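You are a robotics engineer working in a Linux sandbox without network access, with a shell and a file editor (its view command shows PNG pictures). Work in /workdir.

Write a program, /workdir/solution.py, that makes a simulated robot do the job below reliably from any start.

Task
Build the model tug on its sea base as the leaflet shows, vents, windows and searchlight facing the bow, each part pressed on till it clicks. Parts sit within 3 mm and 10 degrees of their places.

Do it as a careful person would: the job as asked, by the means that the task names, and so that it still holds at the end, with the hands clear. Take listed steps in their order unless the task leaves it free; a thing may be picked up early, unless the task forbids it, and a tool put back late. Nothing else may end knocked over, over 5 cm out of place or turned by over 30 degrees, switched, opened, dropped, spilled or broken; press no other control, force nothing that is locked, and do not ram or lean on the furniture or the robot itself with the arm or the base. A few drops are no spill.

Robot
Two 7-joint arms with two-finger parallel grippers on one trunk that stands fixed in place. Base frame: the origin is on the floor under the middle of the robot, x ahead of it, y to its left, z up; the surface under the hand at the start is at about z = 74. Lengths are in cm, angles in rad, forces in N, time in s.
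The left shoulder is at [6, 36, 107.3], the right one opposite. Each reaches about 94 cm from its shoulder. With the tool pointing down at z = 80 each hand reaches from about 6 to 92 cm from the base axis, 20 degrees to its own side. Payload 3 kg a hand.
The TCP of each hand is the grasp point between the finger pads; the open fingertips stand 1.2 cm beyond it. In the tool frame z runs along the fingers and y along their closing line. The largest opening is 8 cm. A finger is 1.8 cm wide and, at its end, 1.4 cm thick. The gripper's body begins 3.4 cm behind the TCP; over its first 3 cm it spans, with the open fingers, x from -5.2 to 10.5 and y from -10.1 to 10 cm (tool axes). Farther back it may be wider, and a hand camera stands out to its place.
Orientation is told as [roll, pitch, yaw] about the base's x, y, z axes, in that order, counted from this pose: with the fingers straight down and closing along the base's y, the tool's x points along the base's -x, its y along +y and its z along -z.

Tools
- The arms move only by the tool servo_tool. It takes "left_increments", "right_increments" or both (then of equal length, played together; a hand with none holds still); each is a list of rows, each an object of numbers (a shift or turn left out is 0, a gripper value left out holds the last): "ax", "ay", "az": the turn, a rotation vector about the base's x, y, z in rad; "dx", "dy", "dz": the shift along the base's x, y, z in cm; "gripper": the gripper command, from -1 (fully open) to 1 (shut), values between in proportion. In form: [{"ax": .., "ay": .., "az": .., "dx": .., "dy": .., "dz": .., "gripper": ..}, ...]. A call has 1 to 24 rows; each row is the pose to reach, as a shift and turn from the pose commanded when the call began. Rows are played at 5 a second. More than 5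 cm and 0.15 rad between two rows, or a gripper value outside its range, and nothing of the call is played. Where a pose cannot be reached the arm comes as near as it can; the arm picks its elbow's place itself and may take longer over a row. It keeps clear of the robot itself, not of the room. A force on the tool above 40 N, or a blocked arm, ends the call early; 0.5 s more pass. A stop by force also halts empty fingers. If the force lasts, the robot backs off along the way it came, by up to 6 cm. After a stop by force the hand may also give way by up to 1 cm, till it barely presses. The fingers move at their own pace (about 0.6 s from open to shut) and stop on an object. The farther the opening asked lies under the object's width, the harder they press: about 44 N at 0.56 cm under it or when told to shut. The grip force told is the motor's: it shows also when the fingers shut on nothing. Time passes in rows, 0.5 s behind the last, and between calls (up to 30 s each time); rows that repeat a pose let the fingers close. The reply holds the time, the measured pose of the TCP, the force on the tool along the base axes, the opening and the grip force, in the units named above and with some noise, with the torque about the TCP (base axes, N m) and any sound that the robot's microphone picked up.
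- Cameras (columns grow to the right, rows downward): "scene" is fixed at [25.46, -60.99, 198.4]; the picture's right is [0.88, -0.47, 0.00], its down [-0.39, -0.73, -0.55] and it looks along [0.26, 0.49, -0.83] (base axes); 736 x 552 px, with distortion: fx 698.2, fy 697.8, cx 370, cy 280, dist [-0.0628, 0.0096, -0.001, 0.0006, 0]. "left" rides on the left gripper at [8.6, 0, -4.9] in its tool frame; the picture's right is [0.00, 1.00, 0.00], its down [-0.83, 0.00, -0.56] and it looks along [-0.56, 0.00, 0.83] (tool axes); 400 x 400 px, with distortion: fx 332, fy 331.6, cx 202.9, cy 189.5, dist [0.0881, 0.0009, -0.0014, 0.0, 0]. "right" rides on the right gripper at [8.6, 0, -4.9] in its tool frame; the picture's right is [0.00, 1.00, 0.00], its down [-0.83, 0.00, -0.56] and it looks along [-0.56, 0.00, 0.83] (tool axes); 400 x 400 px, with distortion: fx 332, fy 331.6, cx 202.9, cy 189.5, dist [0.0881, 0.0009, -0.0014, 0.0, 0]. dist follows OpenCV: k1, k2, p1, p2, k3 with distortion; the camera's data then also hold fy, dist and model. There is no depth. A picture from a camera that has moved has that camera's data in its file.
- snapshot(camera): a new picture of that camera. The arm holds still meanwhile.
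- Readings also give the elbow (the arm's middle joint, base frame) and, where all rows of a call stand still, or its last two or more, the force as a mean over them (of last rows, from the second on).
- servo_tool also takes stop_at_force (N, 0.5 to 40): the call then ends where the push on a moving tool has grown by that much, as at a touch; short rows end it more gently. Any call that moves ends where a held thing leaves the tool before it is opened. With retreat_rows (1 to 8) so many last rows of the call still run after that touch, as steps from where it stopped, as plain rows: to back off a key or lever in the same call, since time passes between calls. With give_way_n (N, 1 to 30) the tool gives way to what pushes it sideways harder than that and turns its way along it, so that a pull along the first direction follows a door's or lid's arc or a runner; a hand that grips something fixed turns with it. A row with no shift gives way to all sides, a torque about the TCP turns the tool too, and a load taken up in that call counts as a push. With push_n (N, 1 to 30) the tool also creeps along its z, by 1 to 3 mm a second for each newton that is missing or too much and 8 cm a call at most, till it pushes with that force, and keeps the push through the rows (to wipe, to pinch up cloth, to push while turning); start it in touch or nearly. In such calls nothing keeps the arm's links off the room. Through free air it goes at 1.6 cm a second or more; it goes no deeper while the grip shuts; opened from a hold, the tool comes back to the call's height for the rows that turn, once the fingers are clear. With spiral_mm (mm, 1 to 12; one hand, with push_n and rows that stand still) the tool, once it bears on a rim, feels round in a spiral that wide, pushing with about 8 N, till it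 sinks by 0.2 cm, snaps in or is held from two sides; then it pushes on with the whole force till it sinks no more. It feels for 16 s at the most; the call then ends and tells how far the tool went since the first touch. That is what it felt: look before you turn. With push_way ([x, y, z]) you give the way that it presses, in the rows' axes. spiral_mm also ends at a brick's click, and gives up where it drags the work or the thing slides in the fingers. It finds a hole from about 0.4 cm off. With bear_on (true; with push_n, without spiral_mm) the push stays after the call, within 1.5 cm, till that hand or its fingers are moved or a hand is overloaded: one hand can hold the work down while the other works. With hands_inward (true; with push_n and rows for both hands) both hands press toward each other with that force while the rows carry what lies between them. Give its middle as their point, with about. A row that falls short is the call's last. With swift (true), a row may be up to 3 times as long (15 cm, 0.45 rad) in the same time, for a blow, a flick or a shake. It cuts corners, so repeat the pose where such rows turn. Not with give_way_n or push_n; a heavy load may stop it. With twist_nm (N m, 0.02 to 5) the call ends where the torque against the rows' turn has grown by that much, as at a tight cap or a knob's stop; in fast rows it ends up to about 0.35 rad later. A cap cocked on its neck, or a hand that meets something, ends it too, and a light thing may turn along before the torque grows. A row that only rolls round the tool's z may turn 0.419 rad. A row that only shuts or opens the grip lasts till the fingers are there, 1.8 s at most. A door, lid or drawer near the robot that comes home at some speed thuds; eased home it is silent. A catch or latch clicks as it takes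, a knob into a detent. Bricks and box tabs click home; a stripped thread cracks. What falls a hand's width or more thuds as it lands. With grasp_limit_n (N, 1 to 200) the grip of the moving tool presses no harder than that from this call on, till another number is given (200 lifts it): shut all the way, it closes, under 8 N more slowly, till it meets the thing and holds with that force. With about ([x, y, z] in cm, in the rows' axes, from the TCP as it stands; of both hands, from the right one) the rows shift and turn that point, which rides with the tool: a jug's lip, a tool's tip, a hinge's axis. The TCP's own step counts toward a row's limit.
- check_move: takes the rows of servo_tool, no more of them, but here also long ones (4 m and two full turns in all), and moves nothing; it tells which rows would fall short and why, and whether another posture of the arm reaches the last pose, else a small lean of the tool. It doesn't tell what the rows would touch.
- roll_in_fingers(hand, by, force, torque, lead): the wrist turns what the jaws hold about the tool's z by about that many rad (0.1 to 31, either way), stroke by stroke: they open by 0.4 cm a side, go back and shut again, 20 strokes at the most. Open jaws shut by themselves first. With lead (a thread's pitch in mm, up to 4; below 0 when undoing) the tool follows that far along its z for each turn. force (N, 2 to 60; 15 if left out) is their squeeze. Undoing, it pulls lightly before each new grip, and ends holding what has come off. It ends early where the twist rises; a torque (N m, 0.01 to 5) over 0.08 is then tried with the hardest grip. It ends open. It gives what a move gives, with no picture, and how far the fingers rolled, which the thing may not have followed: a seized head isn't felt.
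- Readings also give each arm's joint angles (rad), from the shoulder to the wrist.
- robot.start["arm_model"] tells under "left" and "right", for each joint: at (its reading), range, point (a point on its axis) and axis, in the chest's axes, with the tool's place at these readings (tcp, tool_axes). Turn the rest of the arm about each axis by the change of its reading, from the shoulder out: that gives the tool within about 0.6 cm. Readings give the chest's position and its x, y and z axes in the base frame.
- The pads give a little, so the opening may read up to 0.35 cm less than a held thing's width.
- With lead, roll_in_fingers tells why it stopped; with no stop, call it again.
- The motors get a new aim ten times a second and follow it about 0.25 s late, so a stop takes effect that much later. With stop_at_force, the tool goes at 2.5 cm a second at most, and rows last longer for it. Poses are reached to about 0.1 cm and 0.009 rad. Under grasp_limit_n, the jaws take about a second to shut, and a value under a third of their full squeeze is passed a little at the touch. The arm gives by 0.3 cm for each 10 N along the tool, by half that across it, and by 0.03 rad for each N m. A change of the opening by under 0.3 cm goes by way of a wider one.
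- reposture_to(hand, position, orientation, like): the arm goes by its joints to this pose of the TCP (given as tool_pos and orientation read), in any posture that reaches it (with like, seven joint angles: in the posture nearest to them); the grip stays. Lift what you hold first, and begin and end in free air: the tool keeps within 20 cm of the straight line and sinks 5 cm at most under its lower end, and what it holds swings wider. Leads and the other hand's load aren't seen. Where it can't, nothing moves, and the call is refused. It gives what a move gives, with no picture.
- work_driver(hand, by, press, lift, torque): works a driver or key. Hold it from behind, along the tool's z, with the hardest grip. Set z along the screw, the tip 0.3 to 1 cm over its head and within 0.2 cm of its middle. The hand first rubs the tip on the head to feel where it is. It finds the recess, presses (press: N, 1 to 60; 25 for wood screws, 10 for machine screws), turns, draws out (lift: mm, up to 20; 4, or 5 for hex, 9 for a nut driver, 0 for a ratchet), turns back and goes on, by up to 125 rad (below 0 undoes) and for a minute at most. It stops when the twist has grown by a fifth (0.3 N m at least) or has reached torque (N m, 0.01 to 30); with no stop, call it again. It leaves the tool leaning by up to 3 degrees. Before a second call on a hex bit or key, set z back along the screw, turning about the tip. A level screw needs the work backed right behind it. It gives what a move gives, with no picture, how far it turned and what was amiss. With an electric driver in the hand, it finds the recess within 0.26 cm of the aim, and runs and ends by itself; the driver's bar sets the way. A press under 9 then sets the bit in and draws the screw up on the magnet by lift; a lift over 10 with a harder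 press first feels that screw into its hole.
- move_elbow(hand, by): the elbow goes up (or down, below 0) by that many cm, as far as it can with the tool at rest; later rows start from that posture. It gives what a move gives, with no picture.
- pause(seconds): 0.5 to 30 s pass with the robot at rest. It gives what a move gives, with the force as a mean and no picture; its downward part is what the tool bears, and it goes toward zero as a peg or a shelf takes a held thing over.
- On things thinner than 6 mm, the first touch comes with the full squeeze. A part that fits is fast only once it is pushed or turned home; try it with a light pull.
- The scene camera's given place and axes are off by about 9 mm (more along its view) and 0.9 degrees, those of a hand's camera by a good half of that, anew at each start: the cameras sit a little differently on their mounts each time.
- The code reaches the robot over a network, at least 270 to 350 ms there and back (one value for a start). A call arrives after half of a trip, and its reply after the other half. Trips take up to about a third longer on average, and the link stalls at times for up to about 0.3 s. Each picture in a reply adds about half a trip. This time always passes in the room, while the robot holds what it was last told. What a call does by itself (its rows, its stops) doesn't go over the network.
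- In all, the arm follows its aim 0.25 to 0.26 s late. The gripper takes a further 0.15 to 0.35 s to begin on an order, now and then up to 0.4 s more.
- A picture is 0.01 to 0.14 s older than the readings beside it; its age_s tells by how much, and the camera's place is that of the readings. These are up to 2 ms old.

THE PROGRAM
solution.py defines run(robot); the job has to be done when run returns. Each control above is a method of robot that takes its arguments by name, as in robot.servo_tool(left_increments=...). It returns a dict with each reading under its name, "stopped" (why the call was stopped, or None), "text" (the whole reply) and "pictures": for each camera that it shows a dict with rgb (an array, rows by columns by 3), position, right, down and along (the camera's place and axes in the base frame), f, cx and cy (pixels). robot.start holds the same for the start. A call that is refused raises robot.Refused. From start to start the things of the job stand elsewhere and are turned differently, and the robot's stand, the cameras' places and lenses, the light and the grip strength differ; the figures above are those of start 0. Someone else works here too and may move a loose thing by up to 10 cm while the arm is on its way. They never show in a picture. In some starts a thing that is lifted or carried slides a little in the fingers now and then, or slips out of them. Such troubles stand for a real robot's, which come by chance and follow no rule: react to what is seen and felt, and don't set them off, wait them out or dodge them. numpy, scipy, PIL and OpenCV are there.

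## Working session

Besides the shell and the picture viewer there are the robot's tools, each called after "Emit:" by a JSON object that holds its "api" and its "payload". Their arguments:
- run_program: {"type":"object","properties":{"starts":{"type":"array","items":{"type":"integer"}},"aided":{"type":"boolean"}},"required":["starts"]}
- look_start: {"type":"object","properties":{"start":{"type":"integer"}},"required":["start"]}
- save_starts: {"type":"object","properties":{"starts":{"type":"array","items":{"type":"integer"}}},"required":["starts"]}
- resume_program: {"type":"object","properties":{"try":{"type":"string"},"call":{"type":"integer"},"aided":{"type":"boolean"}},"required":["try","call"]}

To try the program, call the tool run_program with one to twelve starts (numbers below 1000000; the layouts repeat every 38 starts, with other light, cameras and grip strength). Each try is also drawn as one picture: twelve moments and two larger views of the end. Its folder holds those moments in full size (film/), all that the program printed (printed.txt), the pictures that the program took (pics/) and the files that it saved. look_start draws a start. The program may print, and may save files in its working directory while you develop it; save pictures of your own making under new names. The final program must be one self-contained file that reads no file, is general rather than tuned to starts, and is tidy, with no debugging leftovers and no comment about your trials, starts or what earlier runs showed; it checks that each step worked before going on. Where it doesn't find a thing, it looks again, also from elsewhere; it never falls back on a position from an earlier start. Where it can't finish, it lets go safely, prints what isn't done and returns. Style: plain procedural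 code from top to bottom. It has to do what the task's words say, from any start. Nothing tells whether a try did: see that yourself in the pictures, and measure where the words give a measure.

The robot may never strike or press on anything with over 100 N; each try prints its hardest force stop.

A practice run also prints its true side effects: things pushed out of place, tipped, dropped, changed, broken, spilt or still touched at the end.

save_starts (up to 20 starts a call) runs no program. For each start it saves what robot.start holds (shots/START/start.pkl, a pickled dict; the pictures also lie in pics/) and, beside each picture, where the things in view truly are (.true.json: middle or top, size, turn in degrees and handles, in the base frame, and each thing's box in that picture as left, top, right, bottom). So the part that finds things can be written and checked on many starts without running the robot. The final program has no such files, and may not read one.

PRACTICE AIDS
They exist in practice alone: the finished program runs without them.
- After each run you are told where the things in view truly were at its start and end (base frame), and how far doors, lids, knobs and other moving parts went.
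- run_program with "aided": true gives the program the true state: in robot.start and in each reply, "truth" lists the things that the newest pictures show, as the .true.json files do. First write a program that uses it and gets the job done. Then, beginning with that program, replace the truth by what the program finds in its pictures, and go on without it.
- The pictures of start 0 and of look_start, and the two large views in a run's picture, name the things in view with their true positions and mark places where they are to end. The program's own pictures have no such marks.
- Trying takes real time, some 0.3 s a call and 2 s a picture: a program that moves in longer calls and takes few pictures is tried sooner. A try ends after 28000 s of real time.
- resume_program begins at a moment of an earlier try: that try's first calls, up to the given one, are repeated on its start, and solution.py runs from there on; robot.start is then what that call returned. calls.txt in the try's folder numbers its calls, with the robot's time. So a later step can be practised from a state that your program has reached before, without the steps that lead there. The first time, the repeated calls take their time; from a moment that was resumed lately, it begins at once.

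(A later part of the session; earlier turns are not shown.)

```bash
cd /workdir && ls && cat build.sh && wc -l src/*.py && cat src/a_head.py src/b_parts.py
```

```text
build.sh
dev
pics
runs
shots
solution.py
src
src_019
start0
tmp_others.png
view
#!/bin/bash
# build.sh [dev [LIMIT [DROPS]]]: joins src/*.py into solution.py; with "dev" the logging tail is added
cd /workdir; cat src/*.py > solution.py
[ "$1" = dev ] && { printf '\n\n_LIMIT = %s\n_DROPS = dict(%s)\n' "${2:-1600}" "$3"; cat dev/tail.py; } >> solution.py
python3 -c "exec(open('solution.py').read())" && wc -l solution.py
  156 src/a_head.py
  128 src/b_parts.py
  118 src/c_arm.py
   54 src/d_see.py
  118 src/e_fit.py
  233 src/f_room.py
  268 src/g_plan.py
  549 src/h_job.py
 1624 total
"""Builds the model steam tug on its sea base, in the leaflet's order."""
from itertools import product
from operator import itemgetter

import cv2
import numpy as np
from scipy.spatial import ConvexHull, cKDTree
from scipy.spatial.transform import Rotation

# Lengths are in cm, angles in rad, forces in N. A pose is a 4 x 4 matrix.
TABLE_Z = 74.0
UP = np.array([0.0, 0.0, 1.0])
TOOL_DOWN = np.diag([-1.0, 1.0, -1.0])
first, second = itemgetter(0), itemgetter(1)


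# ---------------------------------------------------------------- poses

def pose_of(position=(0, 0, 0), rotation=np.eye(3)):
    pose = np.eye(4)
    pose[:3, :3], pose[:3, 3] = rotation, position
    return pose


def turn(vector):
    return cv2.Rodrigues(np.asarray(vector, float))[0]


def turn_vector(rotation):
    return Rotation.from_matrix(rotation[:3, :3]).as_rotvec()


def upright(x, y, z, yaw):
    return pose_of((x, y, z), turn(UP * yaw))


def yaw_of(pose):
    return np.arctan2(pose[1, 0], pose[0, 0])


def tilt_of(pose):
    return np.arccos(np.clip(pose[2, 2], -1, 1))


def wrap(angle):
    return (angle + np.pi) % (2 * np.pi) - np.pi


def inverse(pose):
    return pose_of(-pose[:3, :3].T @ pose[:3, 3], pose[:3, :3].T)


def carry(pose, points):
    return np.asarray(points) @ pose[:3, :3].T + pose[:3, 3]


def shifted(pose, shift):
    return pose_of(pose[:3, 3] + shift, pose[:3, :3])


def unit(vectors):
    return vectors / (np.linalg.norm(vectors, axis=-1, keepdims=True) + 1e-12)


# ---------------------------------------------------------------- shapes

def block(x0, x1, y0, y1, z0, z1):
    return np.array([(x, y, z) for x in (x0, x1) for y in (y0, y1) for z in (z0, z1)], float)


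def lathe(profile, axis=2, centre=(0, 0, 0), sides=20):
    """A round body from (place along the axis, radius) pairs."""
    angles = (np.arange(sides) + 0.5) * 2 * np.pi / sides
    rings = [np.c_[r * np.cos(angles), r * np.sin(angles), np.full(sides, h)] for h, r in profile]
    return np.roll(np.vstack(rings), axis + 1, axis=1) + centre


def loft(outline, levels):
    """A body from half an outline and (height, length scale, width scale) levels."""
    ring = np.vstack([outline, np.array(outline) * (1, -1)])
    return np.vstack([np.c_[ring * (sx, sy), np.full(len(ring), z)] for z, sx, sy in levels])


def peg(x, y, z, length, width, height, bevel=0.13, slope=0.25):
    body = block(-length / 2, length / 2, -width / 2, width / 2, 0, height - slope)
    top = block(bevel - length / 2, length / 2 - bevel, bevel - width / 2, width / 2 - bevel, height, height)
    return np.vstack([body, top[::2]]) + (x, y, z)


def make_model(solids):
    """Faces and edges of a thing made of convex solids, each given as (corner points, colour)."""
    planes, starts, colours, edges, corners, volumes = [], [], [], [], [], []
    for points, colour in solids:
        hull = ConvexHull(points)
        alike = np.abs(hull.equations[:, None] - hull.equations[None]).max(2) < 1e-4
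        kept, face = np.unique(alike.argmax(1), return_inverse=True)
        face = face + len(planes)
        for i, neighbours in enumerate(hull.neighbors):
            for k, j in enumerate(neighbours):
                if face[i] < face[j]:
                    edges.append([*(np.delete(hull.simplices[i], k) + len(corners)), face[i], face[j]])
        starts.append(len(planes))
        planes.extend(hull.equations[kept])
        colours.extend([colour] * len(kept))
        corners.extend(points)
        volumes.append(hull.volume)
    corners = np.array(corners)
    low, high = corners.min(0), corners.max(0)
    return dict(planes=np.array(planes), first=np.array(starts), last=np.r_[starts[1:], len(planes)],
                colours=np.array(colours, float), edges=np.array(edges), corners=corners,
                bounds=np.array([[p.min(0), p.max(0)] for p, _ in solids]),
                balance=np.average([p.mean(0) for p, _ in solids], axis=0, weights=volumes),
                middle=(low + high) / 2, radius=np.linalg.norm(high - low) / 2, low=low, high=high)


TIPPINGS = [np.array([np.eye(3)] + [turn(step * turn(UP * k * np.pi / 45)[:, 0]) for k in range(90)])
            for step in (0.08, 0.02, 0.003)]


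def set_down(model, rotation):
    """The pose in which a thing so turned touches z = 0, with its weight over the origin."""
    return pose_of((*-rotation[:2] @ model["balance"], -(model["corners"] @ rotation[2]).min()), rotation)


def tipped_to_rest(model, rotation):
    """How a thing ends up turned when it is set down so turned: it tips while its weight can sink."""
    arms = model["corners"] - model["balance"]
    for tippings in TIPPINGS:
        while best := (tippings[:, 2] @ rotation @ arms.T).min(1).round(6).argmax():
            rotation = tippings[best] @ rotation
    return rotation


def cast(model, pose, origin, rays):
    """How far each ray runs till it meets the model, and the face that it meets (-1: none)."""
    start, way = carry(inverse(pose), origin), rays @ pose[:3, :3]
    way = np.where(np.abs(way) < 1e-9, 1e-9, way)
    depth, face = np.full(len(rays), np.inf), np.full(len(rays), -1)
    offset = model["middle"] - start
    near = np.flatnonzero(offset @ offset - (way @ offset) ** 2 < model["radius"] ** 2)
    if len(near) == 0:
        return depth, face
    crossings = (model["bounds"] - start)[None] / way[near, None, None]
    in_box = crossings.min(2).max(2) <= crossings.max(2).min(2)
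    for k in np.flatnonzero(in_box.any(0)):
        chosen = near[in_box[:, k]]
        planes = model["planes"][model["first"][k]:model["last"][k]]
        slope = way[chosen] @ planes[:, :3].T
        slope[np.abs(slope) < 1e-9] = 1e-9
        reach = -(planes[:, :3] @ start + planes[:, 3]) / slope
        entries = np.where(slope < 0, reach, -np.inf)
        enter, leave = entries.max(1), np.where(slope > 0, reach, np.inf).min(1)
        hit = (enter < leave) & (enter > 0) & (enter < depth[chosen])
        depth[chosen[hit]] = enter[hit]
        face[chosen[hit]] = entries.argmax(1)[hit] + model["first"][k]
    return depth, face


# ---------------------------------------------------------------- the kit
# A part's origin is the middle of its underside and its x points to the bow. Colours are multiples of the table's.

WHITE, GREY, BLACK = (2.0, 1.9, 1.7), (1.6, 1.52, 1.38), (0.35, 0.35, 0.35)
BRASS, WOOD, DARK_WOOD = (1.8, 1.48, 0.82), (1.1, 0.72, 0.5), (0.45, 0.37, 0.33)
RED, YELLOW, GREEN = (1.6, 0.55, 0.48), (2.0, 1.52, 0.5), (0.42, 0.72, 0.5)
PINE, GLASS, SEA = (1.3, 0.92, 0.6), (1.5, 1.65, 1.65), (0.7, 1.15, 1.25)
UNKNOWN = (np.nan, np.nan, np.nan)

SEA_OUTLINE = [(-15.86, 3.7), (-15.42, 5.15), (-14.3, 6.19), (-12.94, 6.65), (11.08, 6.65), (12.73, 6.36),
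               (14.63, 5.09), (15.61, 3.26), (15.84, 1.67)]
HULL_OUTLINE = [(-12.95, 0), (-12.5, 0.8), (-11.7, 1.45), (-10, 2.1), (-8, 2.5), (-5, 2.72), (0, 2.78), (3, 2.7),
                (5.5, 2.5), (8, 2.03), (10.5, 1.17), (12.95, 0)]
BOAT_OUTLINE = [(-1.73, 0), (-1.2, 0.47), (-0.6, 0.75), (0, 0.8), (0.6, 0.75), (1.2, 0.47), (1.73, 0)]

SOLIDS = {
    "base": [(loft(SEA_OUTLINE, [(0, 1.038, 1.086), (1.73, 1.038, 1.086)]), DARK_WOOD),
             (loft(SEA_OUTLINE, [(1.73, 1, 1), (2.4, 1, 1)]), SEA),
             (block(-3.5, 3.5, -7.3, -7, 0.34, 1.5), BRASS),
             (peg(-5, 1.2, 2.4, 4.0, 1.38, 0.9), GREY), (peg(5.5, 1.2, 2.4, 1.16, 1.38, 0.9), GREY),
             (peg(9.2, -4.3, 2.4, 0.78, 0.78, 0.7), GREY)],
    "hull": [(loft(HULL_OUTLINE, [(0, 0.95, 0.92), (0.74, 0.962, 0.94)]), (0.75, 0.32, 0.28)),
             (loft(HULL_OUTLINE, [(0.74, 0.962, 0.94), (2.5, 0.992, 0.987)]), GREEN),
             (loft(HULL_OUTLINE, [(2.5, 0.992, 0.987), (2.9, 0.998, 0.997)]), GREY),
             (loft(HULL_OUTLINE, [(2.9, 0.998, 0.997), (3.0, 1, 1)]), GREEN),
             (loft(HULL_OUTLINE, [(2.9, 0.97, 0.9), (3.01, 0.97, 0.9)]), (1.15, 0.95, 0.72)),
             (peg(-9.8, 0, 3, 0.84, 1.26, 0.5), GREY), (peg(-3.5, 0, 3, 2.85, 1.25, 0.7), GREY),
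             (peg(4.2, 0, 3, 1.03, 1.25, 0.7), GREY), (peg(9.1, 0, 3, 0.62, 0.62, 0.9), GREY)],
    "deckhouse": [(block(-6.85, 6.85, -1.77, 1.77, 0, 2.2), WHITE), (block(4, 5, -1.79, 1.79, 0.12, 1.86), WOOD),
                  *[(lathe([(-1.79, 0.33), (1.79, 0.33)], 1, (x, 0, 1.25), 10), BLACK) for x in (-5.2, -3, -0.8, 1.4)],
                  (peg(-5.1, 0, 2.2, 1.18, 0.43, 0.55), GREY), (peg(1, 0, 2.2, 0.89, 0.89, 0.87), GREY),
                  *[(peg(-2.2, y, 2.2, 0.39, 0.39, 0.68), GREY) for y in (-1.05, 1.05)],
                  (peg(4.7, 0, 2.2, 1.37, 0.98, 0.57), GREY)],
    "vent": [(lathe([(0, 0.69), (0.18, 0.69)]), WHITE), (lathe([(0.18, 0.56), (3.09, 0.56)]), WHITE),
             (lathe([(-0.66, 0.19), (-0.4, 0.55), (0, 0.71), (0.66, 0.75)], 0, (0, 0, 3.09)), WHITE),
             (lathe([(0.56, 0.63), (0.68, 0.63)], 0, (0, 0, 3.09)), RED)],
    "lifeboat": [(loft(BOAT_OUTLINE, [(0, 0.82, 0.86), (1.29, 1, 1)]), (1.9, 1.0, 0.5)),
                 *[(block(x - 0.07, x + 0.07, -0.75, 0.75, 1.25, 1.33), WHITE) for x in (-0.6, 0.6)]],
    "smokestack": [(lathe([(0, 1.24), (0.3, 1.24)]), YELLOW), (lathe([(0.3, 1.1), (4.6, 1.1)]), YELLOW),
                   (lathe([(3.58, 1.12), (4.09, 1.12)]), RED), (lathe([(4.6, 1.13), (5.83, 1.13)]), BLACK)],
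    "wheelhouse": [(block(-1.57, 1.57, -1.67, 1.67, 0, 2.6), WOOD),
                   (block(0.1, 1.3, -1.69, 1.69, 1.29, 2.3), GLASS),
                   *[(block(1.4, 1.59, y - 0.4, y + 0.4, 1.29, 2.3), GLASS) for y in (-1.05, 0, 1.05)],
                   (peg(0, 0, 2.6, 1.18, 0.77, 0.52), GREY)],
    "roof": [(block(-1.9, 1.9, -1.96, 1.96, 0, 0.92), (1.18, 1.18, 1.14)),
             (lathe([(0.92, 0.15), (1.76, 0.15)], 2, (0.8, 0, 0), 8), BRASS),
             (lathe([(0.31, 0.49), (1.28, 0.49)], 0, (0, 0, 1.76)), BRASS),
             (lathe([(1.28, 0.38), (1.33, 0.38)], 0, (0, 0, 1.76)), WHITE)],
    "mast": [(block(-0.73, 0.73, -0.73, 0.73, 0, 1.73), PINE), (lathe([(1.73, 0.36), (9.19, 0.23)], sides=12), PINE),
             (lathe([(9.19, 0.29), (9.7, 0.29)], sides=12), BRASS),
             (lathe([(-1.71, 0.155), (1.71, 0.155)], 1, (0, 0, 7.38), 8), PINE)],
    "winch": [(block(-0.99, 0.99, -1.28, 1.28, 0, 0.74), BLACK),
              *[(block(-0.78, 0.78, y * 1.07, y * 1.29, 0.74, 2.05), BLACK) for y in (-1, 1)],
              (lathe([(-1.07, 0.59), (1.07, 0.59)], 1, (0, 0, 1.42)), BRASS)],
    "buoy": [(lathe([(0, 1.15), (1.2, 1.15)]), RED), (lathe([(1.2, 0.8), (3.19, 0.27)]), RED),
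             (lathe([(3.19, 0.39), (3.77, 0.39)], sides=12), WHITE)],
    "leaflet": [(block(0, 21, -21.8, 21.8, 0, 4), (0.7, 0.5, 0.36)),
                (np.array([(x, y, z) for x, z in ((0.5, 4.4), (0.6, 4), (19.7, 4), (19.7, 30.6)) for y in (-21, 21)]),
                 GREY)],
}
MODELS = {kind: make_model(solids) for kind, solids in SOLIDS.items()}

# The leaflet's steps: the part's name, its kind and its seat in the sea base's frame.
STEPS = [("hull", "hull", (0, 1.2, 2.4)),
         ("deckhouse", "deckhouse", (0, 1.2, 5.4)),
         ("port vent", "vent", (-2.2, 2.25, 7.6)),
         ("starboard vent", "vent", (-2.2, 0.15, 7.6)),
         ("lifeboat", "lifeboat", (-5.1, 1.2, 7.6)),
         ("smokestack", "smokestack", (1, 1.2, 7.6)),
         ("wheelhouse", "wheelhouse", (5, 1.2, 7.6)),
         ("roof", "roof", (5, 1.2, 10.2)),
         ("mast", "mast", (9.1, 1.2, 5.4)),
         ("winch", "winch", (-9.8, 1.2, 5.4)),
         ("buoy", "buoy", (9.2, -4.3, 2.4))]
# How many turns of a part fit its peg alike. The round ones have a square socket underneath.
SYMMETRY = {"lifeboat": 2, "mast": 2, "winch": 2, "smokestack": 4, "buoy": 4}
ROUND = ("smokestack", "buoy")
LONG = ("hull", "deckhouse")
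# The quarter turns after which a part looks nearly the same.
LOOKALIKES = {"hull": (0, 2), "deckhouse": (0, 2), "vent": (0, 1, 2, 3), "wheelhouse": (0, 1, 2, 3),
              "roof": (0, 1, 2, 3), "mast": (0, 1), "winch": (0, 1)}
# Ways to hold a standing part: the fingers' closing line (degrees from the bow), the TCP's x and z, the part's width
# there, and how much less the grip is liked.
ALL_ROUND = range(0, 180, 15)
GRIPS = {"hull": [(90, 0, 2.3, 5.6, 0), (90, 2.5, 2.3, 5.5, 1), (90, -3, 2.3, 5.5, 1)],
         "deckhouse": [(90, x, 1.6, 3.55, 0.4 * abs(x)) for x in (0, -2, 2, -4, 4)],
         "vent": [(angle, 0, 1.9, 1.12, 0.6 * abs(np.sin(np.radians(2 * angle)))) for angle in ALL_ROUND],
         "lifeboat": [(90, 0, 1.45, 1.55, 0), (0, 0, 1.45, 3.4, 2)],
         "smokestack": [(angle, 0, 5.1, 2.25, 0) for angle in ALL_ROUND],
         "wheelhouse": [(90, 0, 2.0, 3.35, 0), (0, 0, 2.0, 3.15, 1)],
         "roof": [(90, 0, 1.35, 3.92, 0), (0, 0, 1.35, 3.8, 1)],
         "mast": [(0, 0, 7.4, 0.5, 0), (90, 0, 9.0, 0.5, 2)],
         "winch": [(90, 0, 1.6, 2.57, 0), (0, 0, 1.5, 1.9, 1.5)],
         "buoy": [(angle, 0, 1.35, 2.3, 0) for angle in ALL_ROUND]}
# Pegs by which the long parts can be drawn along the table, given in the same way.
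PEG_GRIPS = {"hull": [(0, -3.5, 4.3, 2.85, 0), (0, 4.2, 4.3, 1.03, 1), (90, -3.5, 4.3, 1.25, 0)],
             "deckhouse": [(0, 1, 3.5, 0.89, 0), (90, 1, 3.5, 0.89, 0)]}
# Where fingertips can press on a seated part: x, z and the fingers' opening.
TOUCHES = {"hull": [(0.8, 3, 0), (-11.9, 3, 0), (-5.6, 3, 4.1)],
           "deckhouse": [(-0.7, 2.2, 0), (-5.1, 2.2, 2.2), (-5.8, 2.2, 2.2)],
           "vent": [(0.1, 3.8, 0), (-0.3, 3.8, 0)], "lifeboat": [(0, 1.33, 0)], "smokestack": [(0, 5.83, 0)],
           "wheelhouse": [(0, 3.12, 0)], "roof": [(-0.2, 2.25, 0)], "mast": [(0, 9.7, 0)], "winch": [(0, 2.05, 0)],
           "buoy": [(0, 3.77, 0)]}
# Where a part that has fallen over is held (x and z), and how tall the peg under each part is.
LYING_GRIPS = {"hull": (0, 1.5), "deckhouse": (-0.6, 1.1), "vent": (0, 3.1), "lifeboat": (0, 0.7),
               "smokestack": (0, 4.3), "wheelhouse": (0, 1.8), "roof": (0, 0.5), "mast": (0, 4.6),
               "winch": (0, 1.3), "buoy": (0, 0.8)}
PEG_HEIGHTS = {"hull": 0.9, "deckhouse": 0.7, "vent": 0.68, "lifeboat": 0.55, "smokestack": 0.87, "wheelhouse": 0.57,
               "roof": 0.52, "mast": 0.9, "winch": 0.5, "buoy": 0.7}
# Small joints click under a light push; a harder one levers the joints below them open.
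PUSH = {"hull": 10, "deckhouse": 6, "roof": 2}
LIGHT_PUSH = 3
CARRIERS = ("hull", "deckhouse", "wheelhouse")


def stances_of(kind):
    """The poses in which a part can rest on a table, the standing one first."""
    model, count = MODELS[kind], 24 if kind in ROUND else SYMMETRY.get(kind, 1)
    if "stances" not in model:
        model["stances"] = [np.eye(4)]
        for rotation in Rotation.random(200, random_state=0).as_matrix():
            rotation = tipped_to_rest(model, rotation)
            ups = np.array([turn(UP * 2 * np.pi * k / count) @ rotation[2] for k in range(count)])
            if max((ups @ stance[2, :3]).max() for stance in model["stances"]) < np.cos(0.5):
                model["stances"].append(set_down(model, rotation))
    return model["stances"]
```

```bash
cd /workdir && cat src/h_job.py
```

```text
# ---------------------------------------------------------------- looking round

LOOK_Z = 103.0
SURVEY = [(42, 10, 0.0), (44, 30, 0.0), (52, 10, 0.9), (70, 8, 0.1), (71, 32, -0.1), (60, 38, -1.2)]
# The certainty from which a part counts as seen; much else looks like the pale ones.
SURE = {kind: 0.24 for kind in GRIPS} | {"deckhouse": 0.45, "vent": 0.35, "roof": 0.38}


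def look(hand):
    return read_table(take_view(hand))


def park_pose(hand):
    return tool_at((38, 44 * SIDE[hand], 105), -0.9 * SIDE[hand])


def park(hand):
    """Takes a hand out of the way, and its arm back to an easy posture."""
    pose = park_pose(hand)
    if np.linalg.norm(tool_pose(hand)[:3, 3] - pose[:3, 3]) < 2:
        return True
    if not (travel(hand, pose, 8) if "others" in job else move(hand, pose, width=8)):
        return False
    joints = rig["reading"][f"{hand}_joint angles"]
    easy = rig["easy"].setdefault(hand, joints)
    if np.abs(np.subtract(joints, easy)).max() > 0.6:
        try:
            note(rig["robot"].reposture_to(hand=hand, position=pose[:3, 3].tolist(), like=easy,
                                           orientation=[0, 0, -0.9 * SIDE[hand]]))
        except rig["robot"].Refused:
            pass
    return True


def can_look(hand, pose):
    return reach_to_spare(hand, pose) > 0.5 and (
        "others" not in job or clearances(hand, pose, hand_boxes(8), obstacles()).min() > 1.2)


def look_from(hand, poses):
    """Views from those of the poses that the hand gets to."""
    go = travel if "others" in job else move
    if not park(OTHER[hand]):
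        return []
    return [look(hand) for pose in poses if can_look(hand, pose) and go(hand, pose, width=8)]


def look_round(target, distance, hand=None):
    """Views of a point from three sides."""
    hand = hand or ("left" if target[1] > 0 else "right")
    heading, poses = np.arctan2(*(target - shoulder(hand))[1::-1]), []
    for yaw in (-0.9, 0, 0.9):
        choices = [aimed_at(hand, target, distance + farther, heading + share * yaw, pitch)
                   for farther, share, pitch in ((0, 1, -0.1), (0, 1, -0.35), (7, 1, -0.25), (7, 0.5, -0.4))]
        poses += [pose for pose in choices if can_look(hand, pose)][:1]
    return look_from(hand, poses)


def survey(aside=0):
    """Views of the whole table from both hands; aside varies the viewpoints."""
    return [view for hand in HANDS for view in look_from(hand, [
        tool_at((x - 3 * aside, SIDE[hand] * (y + 3 * aside), LOOK_Z), SIDE[hand] * (yaw - 0.3 * aside))
        for x, y, yaw in SURVEY])]


def calibrate(views):
    """Finds the sea base, and on it how each camera truly sits on its hand. Adds its views to the others."""
    guess = guess_base(views)
    if guess is None:
        return None
    for hand in HANDS[::-1]:
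        middle, _ = wrist_window(hand, guess[:3, 3])
        views += look_from(hand, [aimed_at(hand, guess[:3, 3] + 2 * UP, 28, middle + SIDE[hand] * yaw, pitch)
                                  for yaw, pitch in ((-1.9, 0.15), (0, 0), (1.9, 0.15))])
    guess, fits = guess_base(views), []
    for yaw in (0, np.pi):
        rig["trim"] = {hand: np.eye(4) for hand in HANDS}
        fit = fit_pose(MODELS["base"], guess @ upright(0, 0, 0, yaw), views, (), (30, 20, 12, 6, 3, 2), trimmed=HANDS)
        fits.append((*fit, rig["trim"]))
    pose, share, rig["trim"] = max(fits, key=second)
    return pose if share > 0.68 else None


def calibrate_closely(views):
    """Refines the base's pose and the cameras' mounts with close views of the sea from opposite sides."""
    target = carry(job["base"], (7, -1.5, 2.4))
    for hand in HANDS:
        middle, _ = wrist_window(hand, target)
        views = views + look_from(hand, [aimed_at(hand, target, 15, middle + yaw) for yaw in (-1.6, 0, 1.6)])
    job["base"] = fit_pose(MODELS["base"], job["base"], views, scene_without()[1:], (6, 3, 2, 2), trimmed=HANDS)[0]


def map_table():
    """Looks over the table till it knows the base, the leaflet's stand and all else that stands there."""
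    views = [read_table(view_of(hand, rig["start"]["pictures"][hand])) for hand in HANDS]
    for attempt in range(3):
        views += survey(attempt)
        job["base"] = calibrate(views)
        job["leaflet"] = None if job["base"] is None else find_leaflet(views, [(job["boat"], job["base"])])
        if job["leaflet"] is not None:
            break
        views = []
    else:
        return False
    for part in sorted(job["loose"], key=lambda part: -MODELS[part["kind"]]["radius"]):
        spot(part, views, False)
    job["others"] = other_things(views, scene_without())
    taken, seen = carve(views, at_height(GRID, TABLE_Z + 0.6))
    bare = (~taken | covered(scene_without()[2:], GRID, 3)) & (seen > 1) & (np.abs(GRID - (67, 0)) < (22, 47)).all(2)
    job["bare"] = cv2.erode(bare.astype(np.uint8), np.ones((15, 15))) > 0
    calibrate_closely(views)
    return True


def spot(part, views, anyhow):
    """Seeks a part in some views, and tells whether it is there."""
    kind = part["kind"]
    found = search(kind, views, scene_without(part), anyhow)
    if found and found[0][0] > SURE[kind]:
        part.update(pose=found[0][1], views=views_of(MODELS[kind], found[0][1], views, 4), socket=False)
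    return part["pose"] is not None


def sweeps(part):
    """Sets of views in which to seek a part: of where it last was, of the boat and of the whole table."""
    if part["last"] is not None:
        yield look_round(np.r_[part["last"][:2], TABLE_Z], 36)
    yield survey(1)
    yield [view for hand in HANDS for view in look_round(job["base"][:3, 3] + 3 * UP, 33, hand)]
    yield survey(-1)


def seek(part):
    """Looks for a part, however it may lie, and makes sure of it from close by. Tells whether it was found."""
    kind, model = part["kind"], MODELS[part["kind"]]
    for views in sweeps(part):
        found = [(certainty, carry(pose, model["middle"]))
                 for certainty, pose in search(kind, views, scene_without(part), True) if certainty > 0.4 * SURE[kind]]
        for _ in range(3):
            if found:
                place = found[0][1]
                if spot(part, look_round(place, 19 + 1.2 * model["radius"]), True):
                    job["others"] = job["others"][~covered([(model, part["pose"])], job["others"][:, :2], 2.5)
                                                  | (part["last"] is not None)]
                    return True
                found = [entry for entry in found if np.linalg.norm(entry[1] - place) > 6]
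    return False


def recheck(part, view):
    """Refits a loose part to a close view, and tells whether it is still about where it was."""
    kind, others, level = part["kind"], scene_without(part), tilt_of(part["pose"]) < 0.01
    pose, share = fit_pose(MODELS[kind], part["pose"], [view], others, (18, 9, 4, 2) if kind in LONG else (12, 6, 3, 2))
    moved = np.linalg.norm((pose - part["pose"])[:3, 3])
    if share < (0.45 if level else 0.3) or (kind == "hull" and moved > 0.8):
        part.update(last=part["pose"][:3, 3], pose=None)
        return False
    part["views"] = [view] + part["views"] * int(moved < 0.4)
    pose = settle(kind, pose, part["views"], others)[1]
    if kind in ROUND and level:
        pose = upright(*pose[:3, 3], yaw_of(part["pose"]))
    change, part["pose"] = inverse(part["pose"]) @ pose, pose
    return np.linalg.norm(change[:3, 3]) < 0.8 and np.linalg.norm(turn_vector(change)) < 0.2


def fit_boat(pose, views, others=(), reaches=(9, 4, 2, 2)):
    return fit_pose(job["boat"], pose, views, [*scene_without()[1:], *others], reaches, (1, 1, 1e-4, 1e-5, 1e-5, 0.1))


def refit_boat(views, others=()):
    """Refits the boat to some views, and tells whether they show it about where it was."""
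    pose, share = fit_boat(job["base"], views, others)
    shown = share > (0.3 if np.linalg.norm((pose - job["base"])[:3, 3]) < 0.25 else 0.5)
    if shown:
        job["base"] = pose
    return shown


def find_boat(hand):
    """Looks for the boat round where it last was, and tells whether it is there."""
    for distance in (40, 46):
        views = look_round(job["base"][:3, 3], distance, hand)
        guess = guess_base(views, 12)
        starts = [job["base"]] + ([] if guess is None else [guess @ upright(0, 0, 0, yaw) for yaw in (0, np.pi)])
        pose, share = max((fit_boat(start, views, (), (30, 20, 12, 6, 3, 2)) for start in starts), key=second)
        if share > 0.55:
            job["base"] = pose
            return True
    return False


# ---------------------------------------------------------------- handling a part

# How far a part may have moved as the fingers shut on it, and since: across them, along their closing line and up.
SHUTTING = (0.15, 0.15, 0.02, 0.003, 0.003, 0.02)
SLIDING = (0.02, 0.05, 0.4, 0.005, 0.02, 0.01)


def holds(hand, part):
    return abs(opening(hand) - part["width"]) < 0.5 and opening(hand) > 0.1


def refit_held(part, view, doubt):
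    """Refits how a part lies in the fingers, if the view shows it well enough."""
    kind, fits = part["kind"], []
    for slide in (0, 0.5) if doubt is SLIDING else (0,):
        pose, share = fit_pose(MODELS[kind], shifted(view["tool"] @ part["held"], -slide * UP), [view],
                               scene_without(part), (12, 6, 3, 2), (*doubt[:5], 1e-4 if kind in ROUND else doubt[5]),
                               turn(UP * yaw_of(view["tool"])))
        fits.append((share - 0.1 * slide, pose))
    share, pose = max(fits, key=first)
    if share > 0.42:
        part["held"] = inverse(view["tool"]) @ pose


def back_off(hand, width):
    """Opens the fingers and draws them back along themselves."""
    set_opening(hand, min(width, 8))
    move(hand, shifted(tool_pose(hand), -3.5 * tool_pose(hand)[:3, 2]), pace=0.3)


def grasp(part, plan, force=200):
    """Shuts the fingers on a part by a planned grip, after a last close look. Tells whether they have it."""
    hand, grip, wide, tool = plan["hand"], plan["grip"], plan["width"] + GAP, part["pose"] @ plan["grip"]
    top = cloud(MODELS[part["kind"]], part["pose"])[:, 2].max() - tool[2, 3]
    job["hand"] = hand
    if park(OTHER[hand]) and travel(hand, tool @ pose_of((0, 0, (top + 3.5) / tool[2, 2])), wide):
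        if recheck(part, look(hand)):
            tool = part["pose"] @ grip
            if (move(hand, tool @ pose_of((0, 0, -0.8)), stop_at_force=6)
                    and move(hand, tool, pace=0.07, stop_at_force=6)):
                set_opening(hand, 0, grasp_limit_n=force)
                if holds(hand, plan):
                    return True
            back_off(hand, wide)
        elif part["pose"] is not None:
            return False
    part["failed"].append((hand, tool))
    park(hand)
    return False


def pick_up(part, plan):
    """Takes a part and lifts it. Tells whether it is in the hand."""
    hand, origin = plan["hand"], part["pose"]
    if not grasp(part, plan):
        return False
    held = pose_of((inverse(tool_pose(hand)) @ part["pose"])[:3, 3], plan["grip"][:3, :3].T)
    part.update(held=held, width=opening(hand), origin=origin, pose=None)
    if stands(origin):
        refit_held(part, look(hand), SHUTTING)
    move(hand, shifted(tool_pose(hand), 3 * UP), pace=0.4)
    return holds(hand, part)


def drag(part):
    """Draws a long part by a peg to where it can be taken. Tells whether it could try."""
    points = obstacles(part)
    plan = best_grip(part, part["pose"], standing_grips(part["kind"], PEG_GRIPS), points)
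    goal = plan and plan_drag(part, plan, points)
    if goal is None:
        return False
    if grasp(part, plan, 12):
        move(plan["hand"], goal @ inverse(part["pose"]) @ tool_pose(plan["hand"]), pace=0.2, stop_at_force=8)
        back_off(plan["hand"], plan["width"] + GAP)
        part.update(pose=None, last=goal[:3, 3])
    return True


def socket_yaw(part, view, pose):
    """How the square socket in a round part's underside is turned in the part's frame, or None."""
    square = np.moveaxis(np.mgrid[-2:2:0.025, -2:2:0.025], 0, -1)
    tones, _ = sample(view, "tones", carry(pose, at_height(square, 0)))
    hue = (np.log(SOLIDS[part["kind"]][0][1]) @ TONES)[1:]
    coloured = (tones[..., 1:] @ hue / (hue @ hue) > 0.5).astype(np.uint8)
    outlines = cv2.findContours(coloured, cv2.RETR_EXTERNAL, cv2.CHAIN_APPROX_NONE)[0]
    if not outlines:
        return None
    face = cv2.fillConvexPoly(np.zeros_like(coloured), cv2.convexHull(max(outlines, key=cv2.contourArea)), 1)
    face = cv2.erode(face, cv2.getStructuringElement(cv2.MORPH_ELLIPSE, (17, 17))) > 0
    if not face.any():
        return None
    dark = face & (tones[..., 0] < np.mean(np.percentile(tones[face, 0], (10, 70))))
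    count, patches, stats, _ = cv2.connectedComponentsWithStats(dark.astype(np.uint8))
    if count < 2:
        return None
    hole = square[patches == 1 + stats[1:, cv2.CC_STAT_AREA].argmax()] @ (1, 1j)
    hole -= hole.mean()
    corners = np.sum(hole ** 4) / np.sum(np.abs(hole) ** 4)
    return np.angle(-corners) / 4 if abs(corners) > 0.25 and 0.4 < len(hole) * 0.025 ** 2 < 1.4 else None


def read_socket(hand, part):
    """Shows a round part's underside to the other hand, to learn how its socket is turned."""
    side, other = SIDE[hand], OTHER[hand]
    ready = tool_at((50, 14 * side, 104), 0)
    shown = tool_at((50, 12 * side, 104), 0, (-side * np.pi / 2, 0, 0))
    if travel(hand, ready) and move(hand, shown) and holds(hand, part):
        face = shown @ part["held"]
        for distance, pitch in ((16, -0.97), (18, -0.8), (15, -1.05)):
            viewpoint = aimed_at(other, face[:3, 3], distance, np.arctan2(face[1, 2], face[0, 2]), pitch)
            move(other, shifted(viewpoint, (0, -8 * side, 0)), viewpoint)
            yaw = socket_yaw(part, look(other), tool_pose(hand) @ part["held"])
            if yaw is not None:
                part.update(held=part["held"] @ upright(0, 0, 0, yaw), socket=True)
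                break
        move(other, shifted(viewpoint, (0, -12 * side, 0)), park_pose(other))
    if tool_pose(hand)[2, 3] > 100:
        move(hand, ready)
    return part["socket"]


def push_down(hand, force):
    """Pushes straight down, giving way to the sides, till something clicks or the tool sinks no more."""
    clicks = rig["heard"].count("snap")
    for _ in range(5):
        height = tool_pose(hand)[2, 3]
        servo(hand, [{}] * 10, push_n=force, push_way=[0, 0, -1], give_way_n=1)
        if rig["heard"].count("snap") > clicks or tool_pose(hand)[2, 3] > height - 0.08:
            break


def let_go(hand, part):
    part.update(held=None, last=tool_pose(hand)[:3, 3])
    back_off(hand, part["width"] + RELEASE_GAP)


def put_down(hand, part):
    """Lets a held part go on a free place of the table, as upright as the grip allows, or else where it was taken."""
    _, release, fall, stance = best_release(part["kind"], part["held"], part["width"])
    spot_there = plan_rest(hand, part, release, stance)
    choices = [] if spot_there is None else [(spot_there @ release, spot_there @ stance)]
    for tool, pose in choices + [(part["origin"] @ inverse(part["held"]), part["origin"])]:
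        if holds(hand, part) and travel(hand, shifted(tool, HOVER * UP)):
            held = part["held"]
            if stands(part["origin"]):
                refit_held(part, look(hand), SLIDING)
            slid = max(0, (tool @ (held - part["held"]))[2, 3])
            move(hand, shifted(tool, UP * (max(0, slid - fall) + 0.3 * (fall < 0.1))), pace=0.1, stop_at_force=3)
            if fall < 0.1:
                push_down(hand, 2)
            let_go(hand, part)
            if stands(part["origin"]) and tilt_of(pose) < 0.02:
                part.update(pose=upright(*pose[:3, 3], yaw_of(pose)), views=[])
            return
    move(hand, shifted(tool_pose(hand), UP * (TABLE_Z - tool_pose(hand)[2, 3]) * holds(hand, part)), stop_at_force=2)
    let_go(hand, part)


# ---------------------------------------------------------------- pressing parts on

SHIFTS = [(0, 0), (0.15, 0), (-0.15, 0), (0, 0.15), (0, -0.15)]
FARTHER_SHIFTS = [(0.3, 0), (-0.3, 0), (0.2, 0.2), (-0.2, -0.2), (0.2, -0.2), (-0.2, 0.2)]
TWISTS = [0.07, -0.07, 0.14, -0.14]


def open_joints():
    """How many of the parts on the boat have not been heard to click, or have popped loose since."""
    return len(job["built"]) - rig["heard"].count("snap") + rig["heard"].count("pop")


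def line_up(hand, part):
    """Looks at a held part and the boat under it, and tells whether the boat is still about where it was."""
    view = look(hand)
    refit_held(part, view, SLIDING)
    load = [(MODELS[part["kind"]], view["tool"] @ part["held"])]
    if part["kind"] not in LONG and refit_boat([view], load):
        return True
    load.append((make_model([(block(*box.T.ravel()), UNKNOWN) for box in hand_boxes(opening(hand))]), view["tool"]))
    pose, share = fit_boat(job["base"], [look(OTHER[hand])], load)
    return share > 0.4 and np.linalg.norm((pose - job["base"])[:3, 3]) < 1


def press_on(hand, part, place):
    """Lines a held part up over its place on the boat and pushes it onto its peg. Tells whether it went on."""
    def over(height, shift=(0, 0), twist=0.0):
        tool = shifted(job["base"] @ place @ upright(0, 0, 0, twist), height * UP) @ inverse(part["held"])
        return shifted(tool, turn(UP * yaw_of(tool)) @ (*shift, 0))

    def height():
        return tool_pose(hand)[2, 3] - over(0)[2, 3]

    def goes_on(shift, twist=0.0):
        clicks = rig["heard"].count("snap")
        if not (holds(hand, part) and move(hand, over(clear, shift, twist), pace=0.15, stop_at_force=5)):
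            return False
        push_down(hand, force)
        if kind in LONG and height() > 0.3:
            servo(hand, [{}] * 6, push_n=force + 4, push_way=[0, 0, -1], spiral_mm=3)
        elif rig["heard"].count("snap") == clicks and height() < clear - 0.55:
            push_down(hand, 1.5 * force)
        if height() < (0.25 if rig["heard"].count("snap") == clicks else clear - 0.35):
            return True
        depths[shift] = min(height(), depths.get(shift, np.inf))
        move(hand, shifted(tool_pose(hand), (clear - height()) * UP), pace=0.15)
        return False

    kind, depths = part["kind"], {(0, 0): HOVER}
    force, clear = PUSH.get(kind, LIGHT_PUSH), PEG_HEIGHTS[kind] + 0.3
    for found_anew in (False, True):
        if not (park(OTHER[hand]) and travel(hand, over(HOVER))):
            return False
        if line_up(hand, part) or found_anew:
            break
        if not find_boat(OTHER[hand]):
            return False
    if (any(goes_on(shift) for shift in SHIFTS)
            or any(goes_on(min(depths, key=depths.get), twist) for twist in TWISTS if kind not in LONG)
            or any(goes_on(shift) for shift in FARTHER_SHIFTS)):
        return True
    move(hand, shifted(tool_pose(hand), 1.5 * UP), pace=0.3)
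    return False


def seat_part(hand, part, patience):
    """Seats a held part and lets it go, unless that costs more than the patience. Tells whether it is on."""
    for _ in range(2):
        if part["kind"] in ROUND and not (part["socket"] or read_socket(hand, part)):
            break
        cost, place = best_seat(hand, part["held"], part["kind"], job["seat"], part["width"], obstacles(part))
        if cost > patience or not holds(hand, part):
            break
        if press_on(hand, part, place):
            let_go(hand, part)
            set_built([*job["built"], (part["kind"], place)])
            job["loose"] = [other for other in job["loose"] if other is not part]
            return True
        part["socket"] = False
    return False


def fit_part(kind):
    """Brings a loose part of a kind to its seat, with as many new tries as it needs. Tells whether it is on."""
    part = min((part for part in job["loose"] if part["kind"] == kind),
               key=lambda part: (part["pose"] is None, part["last"] is None))
    patience = REGRIP
    for _ in range(24):
        if part["pose"] is None and not seek(part):
            return False
        standing = stands(part["pose"])
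        plan = best_grip(part, part["pose"], grips_for(kind, part["pose"]), obstacles(part), standing)
        if kind in LONG and standing and (plan is None or plan["cost"] > 9) and drag(part):
            continue
        if plan is None:
            return False
        hand = plan["hand"]
        if kind in LONG and standing:
            yaw = coordinates(hand, job["base"] @ upright(*job["seat"], 0) @ plan["grip"])[3]
            views = look_from(hand, [aimed_at(hand, carry(job["base"], job["seat"]), 20, yaw)])
            if not (refit_boat(views) or find_boat(hand)):
                return False
        if pick_up(part, plan) and standing:
            if seat_part(hand, part, patience):
                return True
            patience += holds(hand, part)
        if part["held"] is not None and holds(hand, part):
            put_down(hand, part)
        elif part["held"] is not None:
            let_go(hand, part)
    return False


def touch(kind, place, factor):
    """Presses on a part of the boat with the fingertips. Gives how much too high it stands (0 if not reached)."""
    plan = plan_touch(kind, place)
    if plan is None:
        return 0
    hand, tool, width = plan
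    job["hand"] = hand
    if not (park(OTHER[hand]) and travel(hand, shifted(tool, 2.2 * UP), width)):
        return 0
    move(hand, shifted(tool, 0.45 * UP), pace=0.08, stop_at_force=2)
    push_down(hand, factor * PUSH.get(kind, LIGHT_PUSH))
    height = tool_pose(hand)[2, 3] - tool[2, 3]
    move(hand, shifted(tool, 2.5 * UP + tool_pose(hand)[:3, 3] - tool[:3, 3] - min(0, height) * UP), pace=0.3)
    return height


def set_built(built):
    job["built"] = built
    job["boat"] = make_model(SOLIDS["base"] + [(carry(place, points), colour) for kind, place in built
                                               for points, colour in SOLIDS[kind]])


def loose_part(kind, last=None):
    return dict(kind=kind, pose=None, last=last, held=None, socket=False, failed=[])


def close_joints(allowed):
    """Presses on the boat's parts till no more joints are open than allowed: first on the newest and on those that
    carry others. A part that turns out not to sit on its peg counts as loose again."""
    entries = job["built"][::-1]
    likely = [k for k, (kind, _) in enumerate(entries) if k == 0 or kind in CARRIERS]
    for group in (likely, [k for k in range(len(entries)) if k not in likely]):
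        for factor, k in product((1, 1.5), group):
            kind, place = entries[k]
            if open_joints() <= allowed:
                return
            if abs(touch(kind, place, factor)) > 0.4 and open_joints() > allowed and (k == 0 or kind not in CARRIERS):
                set_built([entry for entry in job["built"] if entry is not entries[k]])
                job["loose"].append(loose_part(kind, (job["base"] @ place)[:3, 3]))
                return


# ---------------------------------------------------------------- the job

def steps_left():
    return [step for step in STEPS if not any(np.allclose(place[:3, 3], step[2]) for _, place in job["built"])]


def build():
    """Fits the parts in the leaflet's order, and sees to it that each joint has clicked."""
    for _ in range(2 * len(STEPS)):
        _, kind, job["seat"] = steps_left()[0]
        still_open = max(0, open_joints())
        if not fit_part(kind):
            return
        close_joints(still_open)
        if not steps_left():
            close_joints(0)
        if not steps_left():
            return


def run(robot):
    rig.update(robot=robot, start=robot.start, reading={}, pose={}, heard=[], table={}, easy={},
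               trim={hand: np.eye(4) for hand in HANDS})
    note(robot.start)
    rig["mount"] = {hand: inverse(tool_pose(hand)) @ camera_frame(robot.start["pictures"][hand]) for hand in HANDS}
    job.clear()
    job.update(hand=None, loose=[loose_part(kind) for _, kind, _ in STEPS])
    set_built([])
    if not map_table():
        print("Not done: the sea base or the leaflet was not found.")
        return
    try:
        build()
    except robot.Refused as refusal:
        print("The robot refused a move:", refusal)
        if load_of(job["hand"]):
            put_down(job["hand"], load_of(job["hand"]))
    for hand in HANDS:
        park(hand)
    if steps_left():
        print("Not done:", ", ".join(name for name, _, _ in steps_left()))
    elif open_joints() > 0:
        print("Not done: a joint has not clicked.")
```

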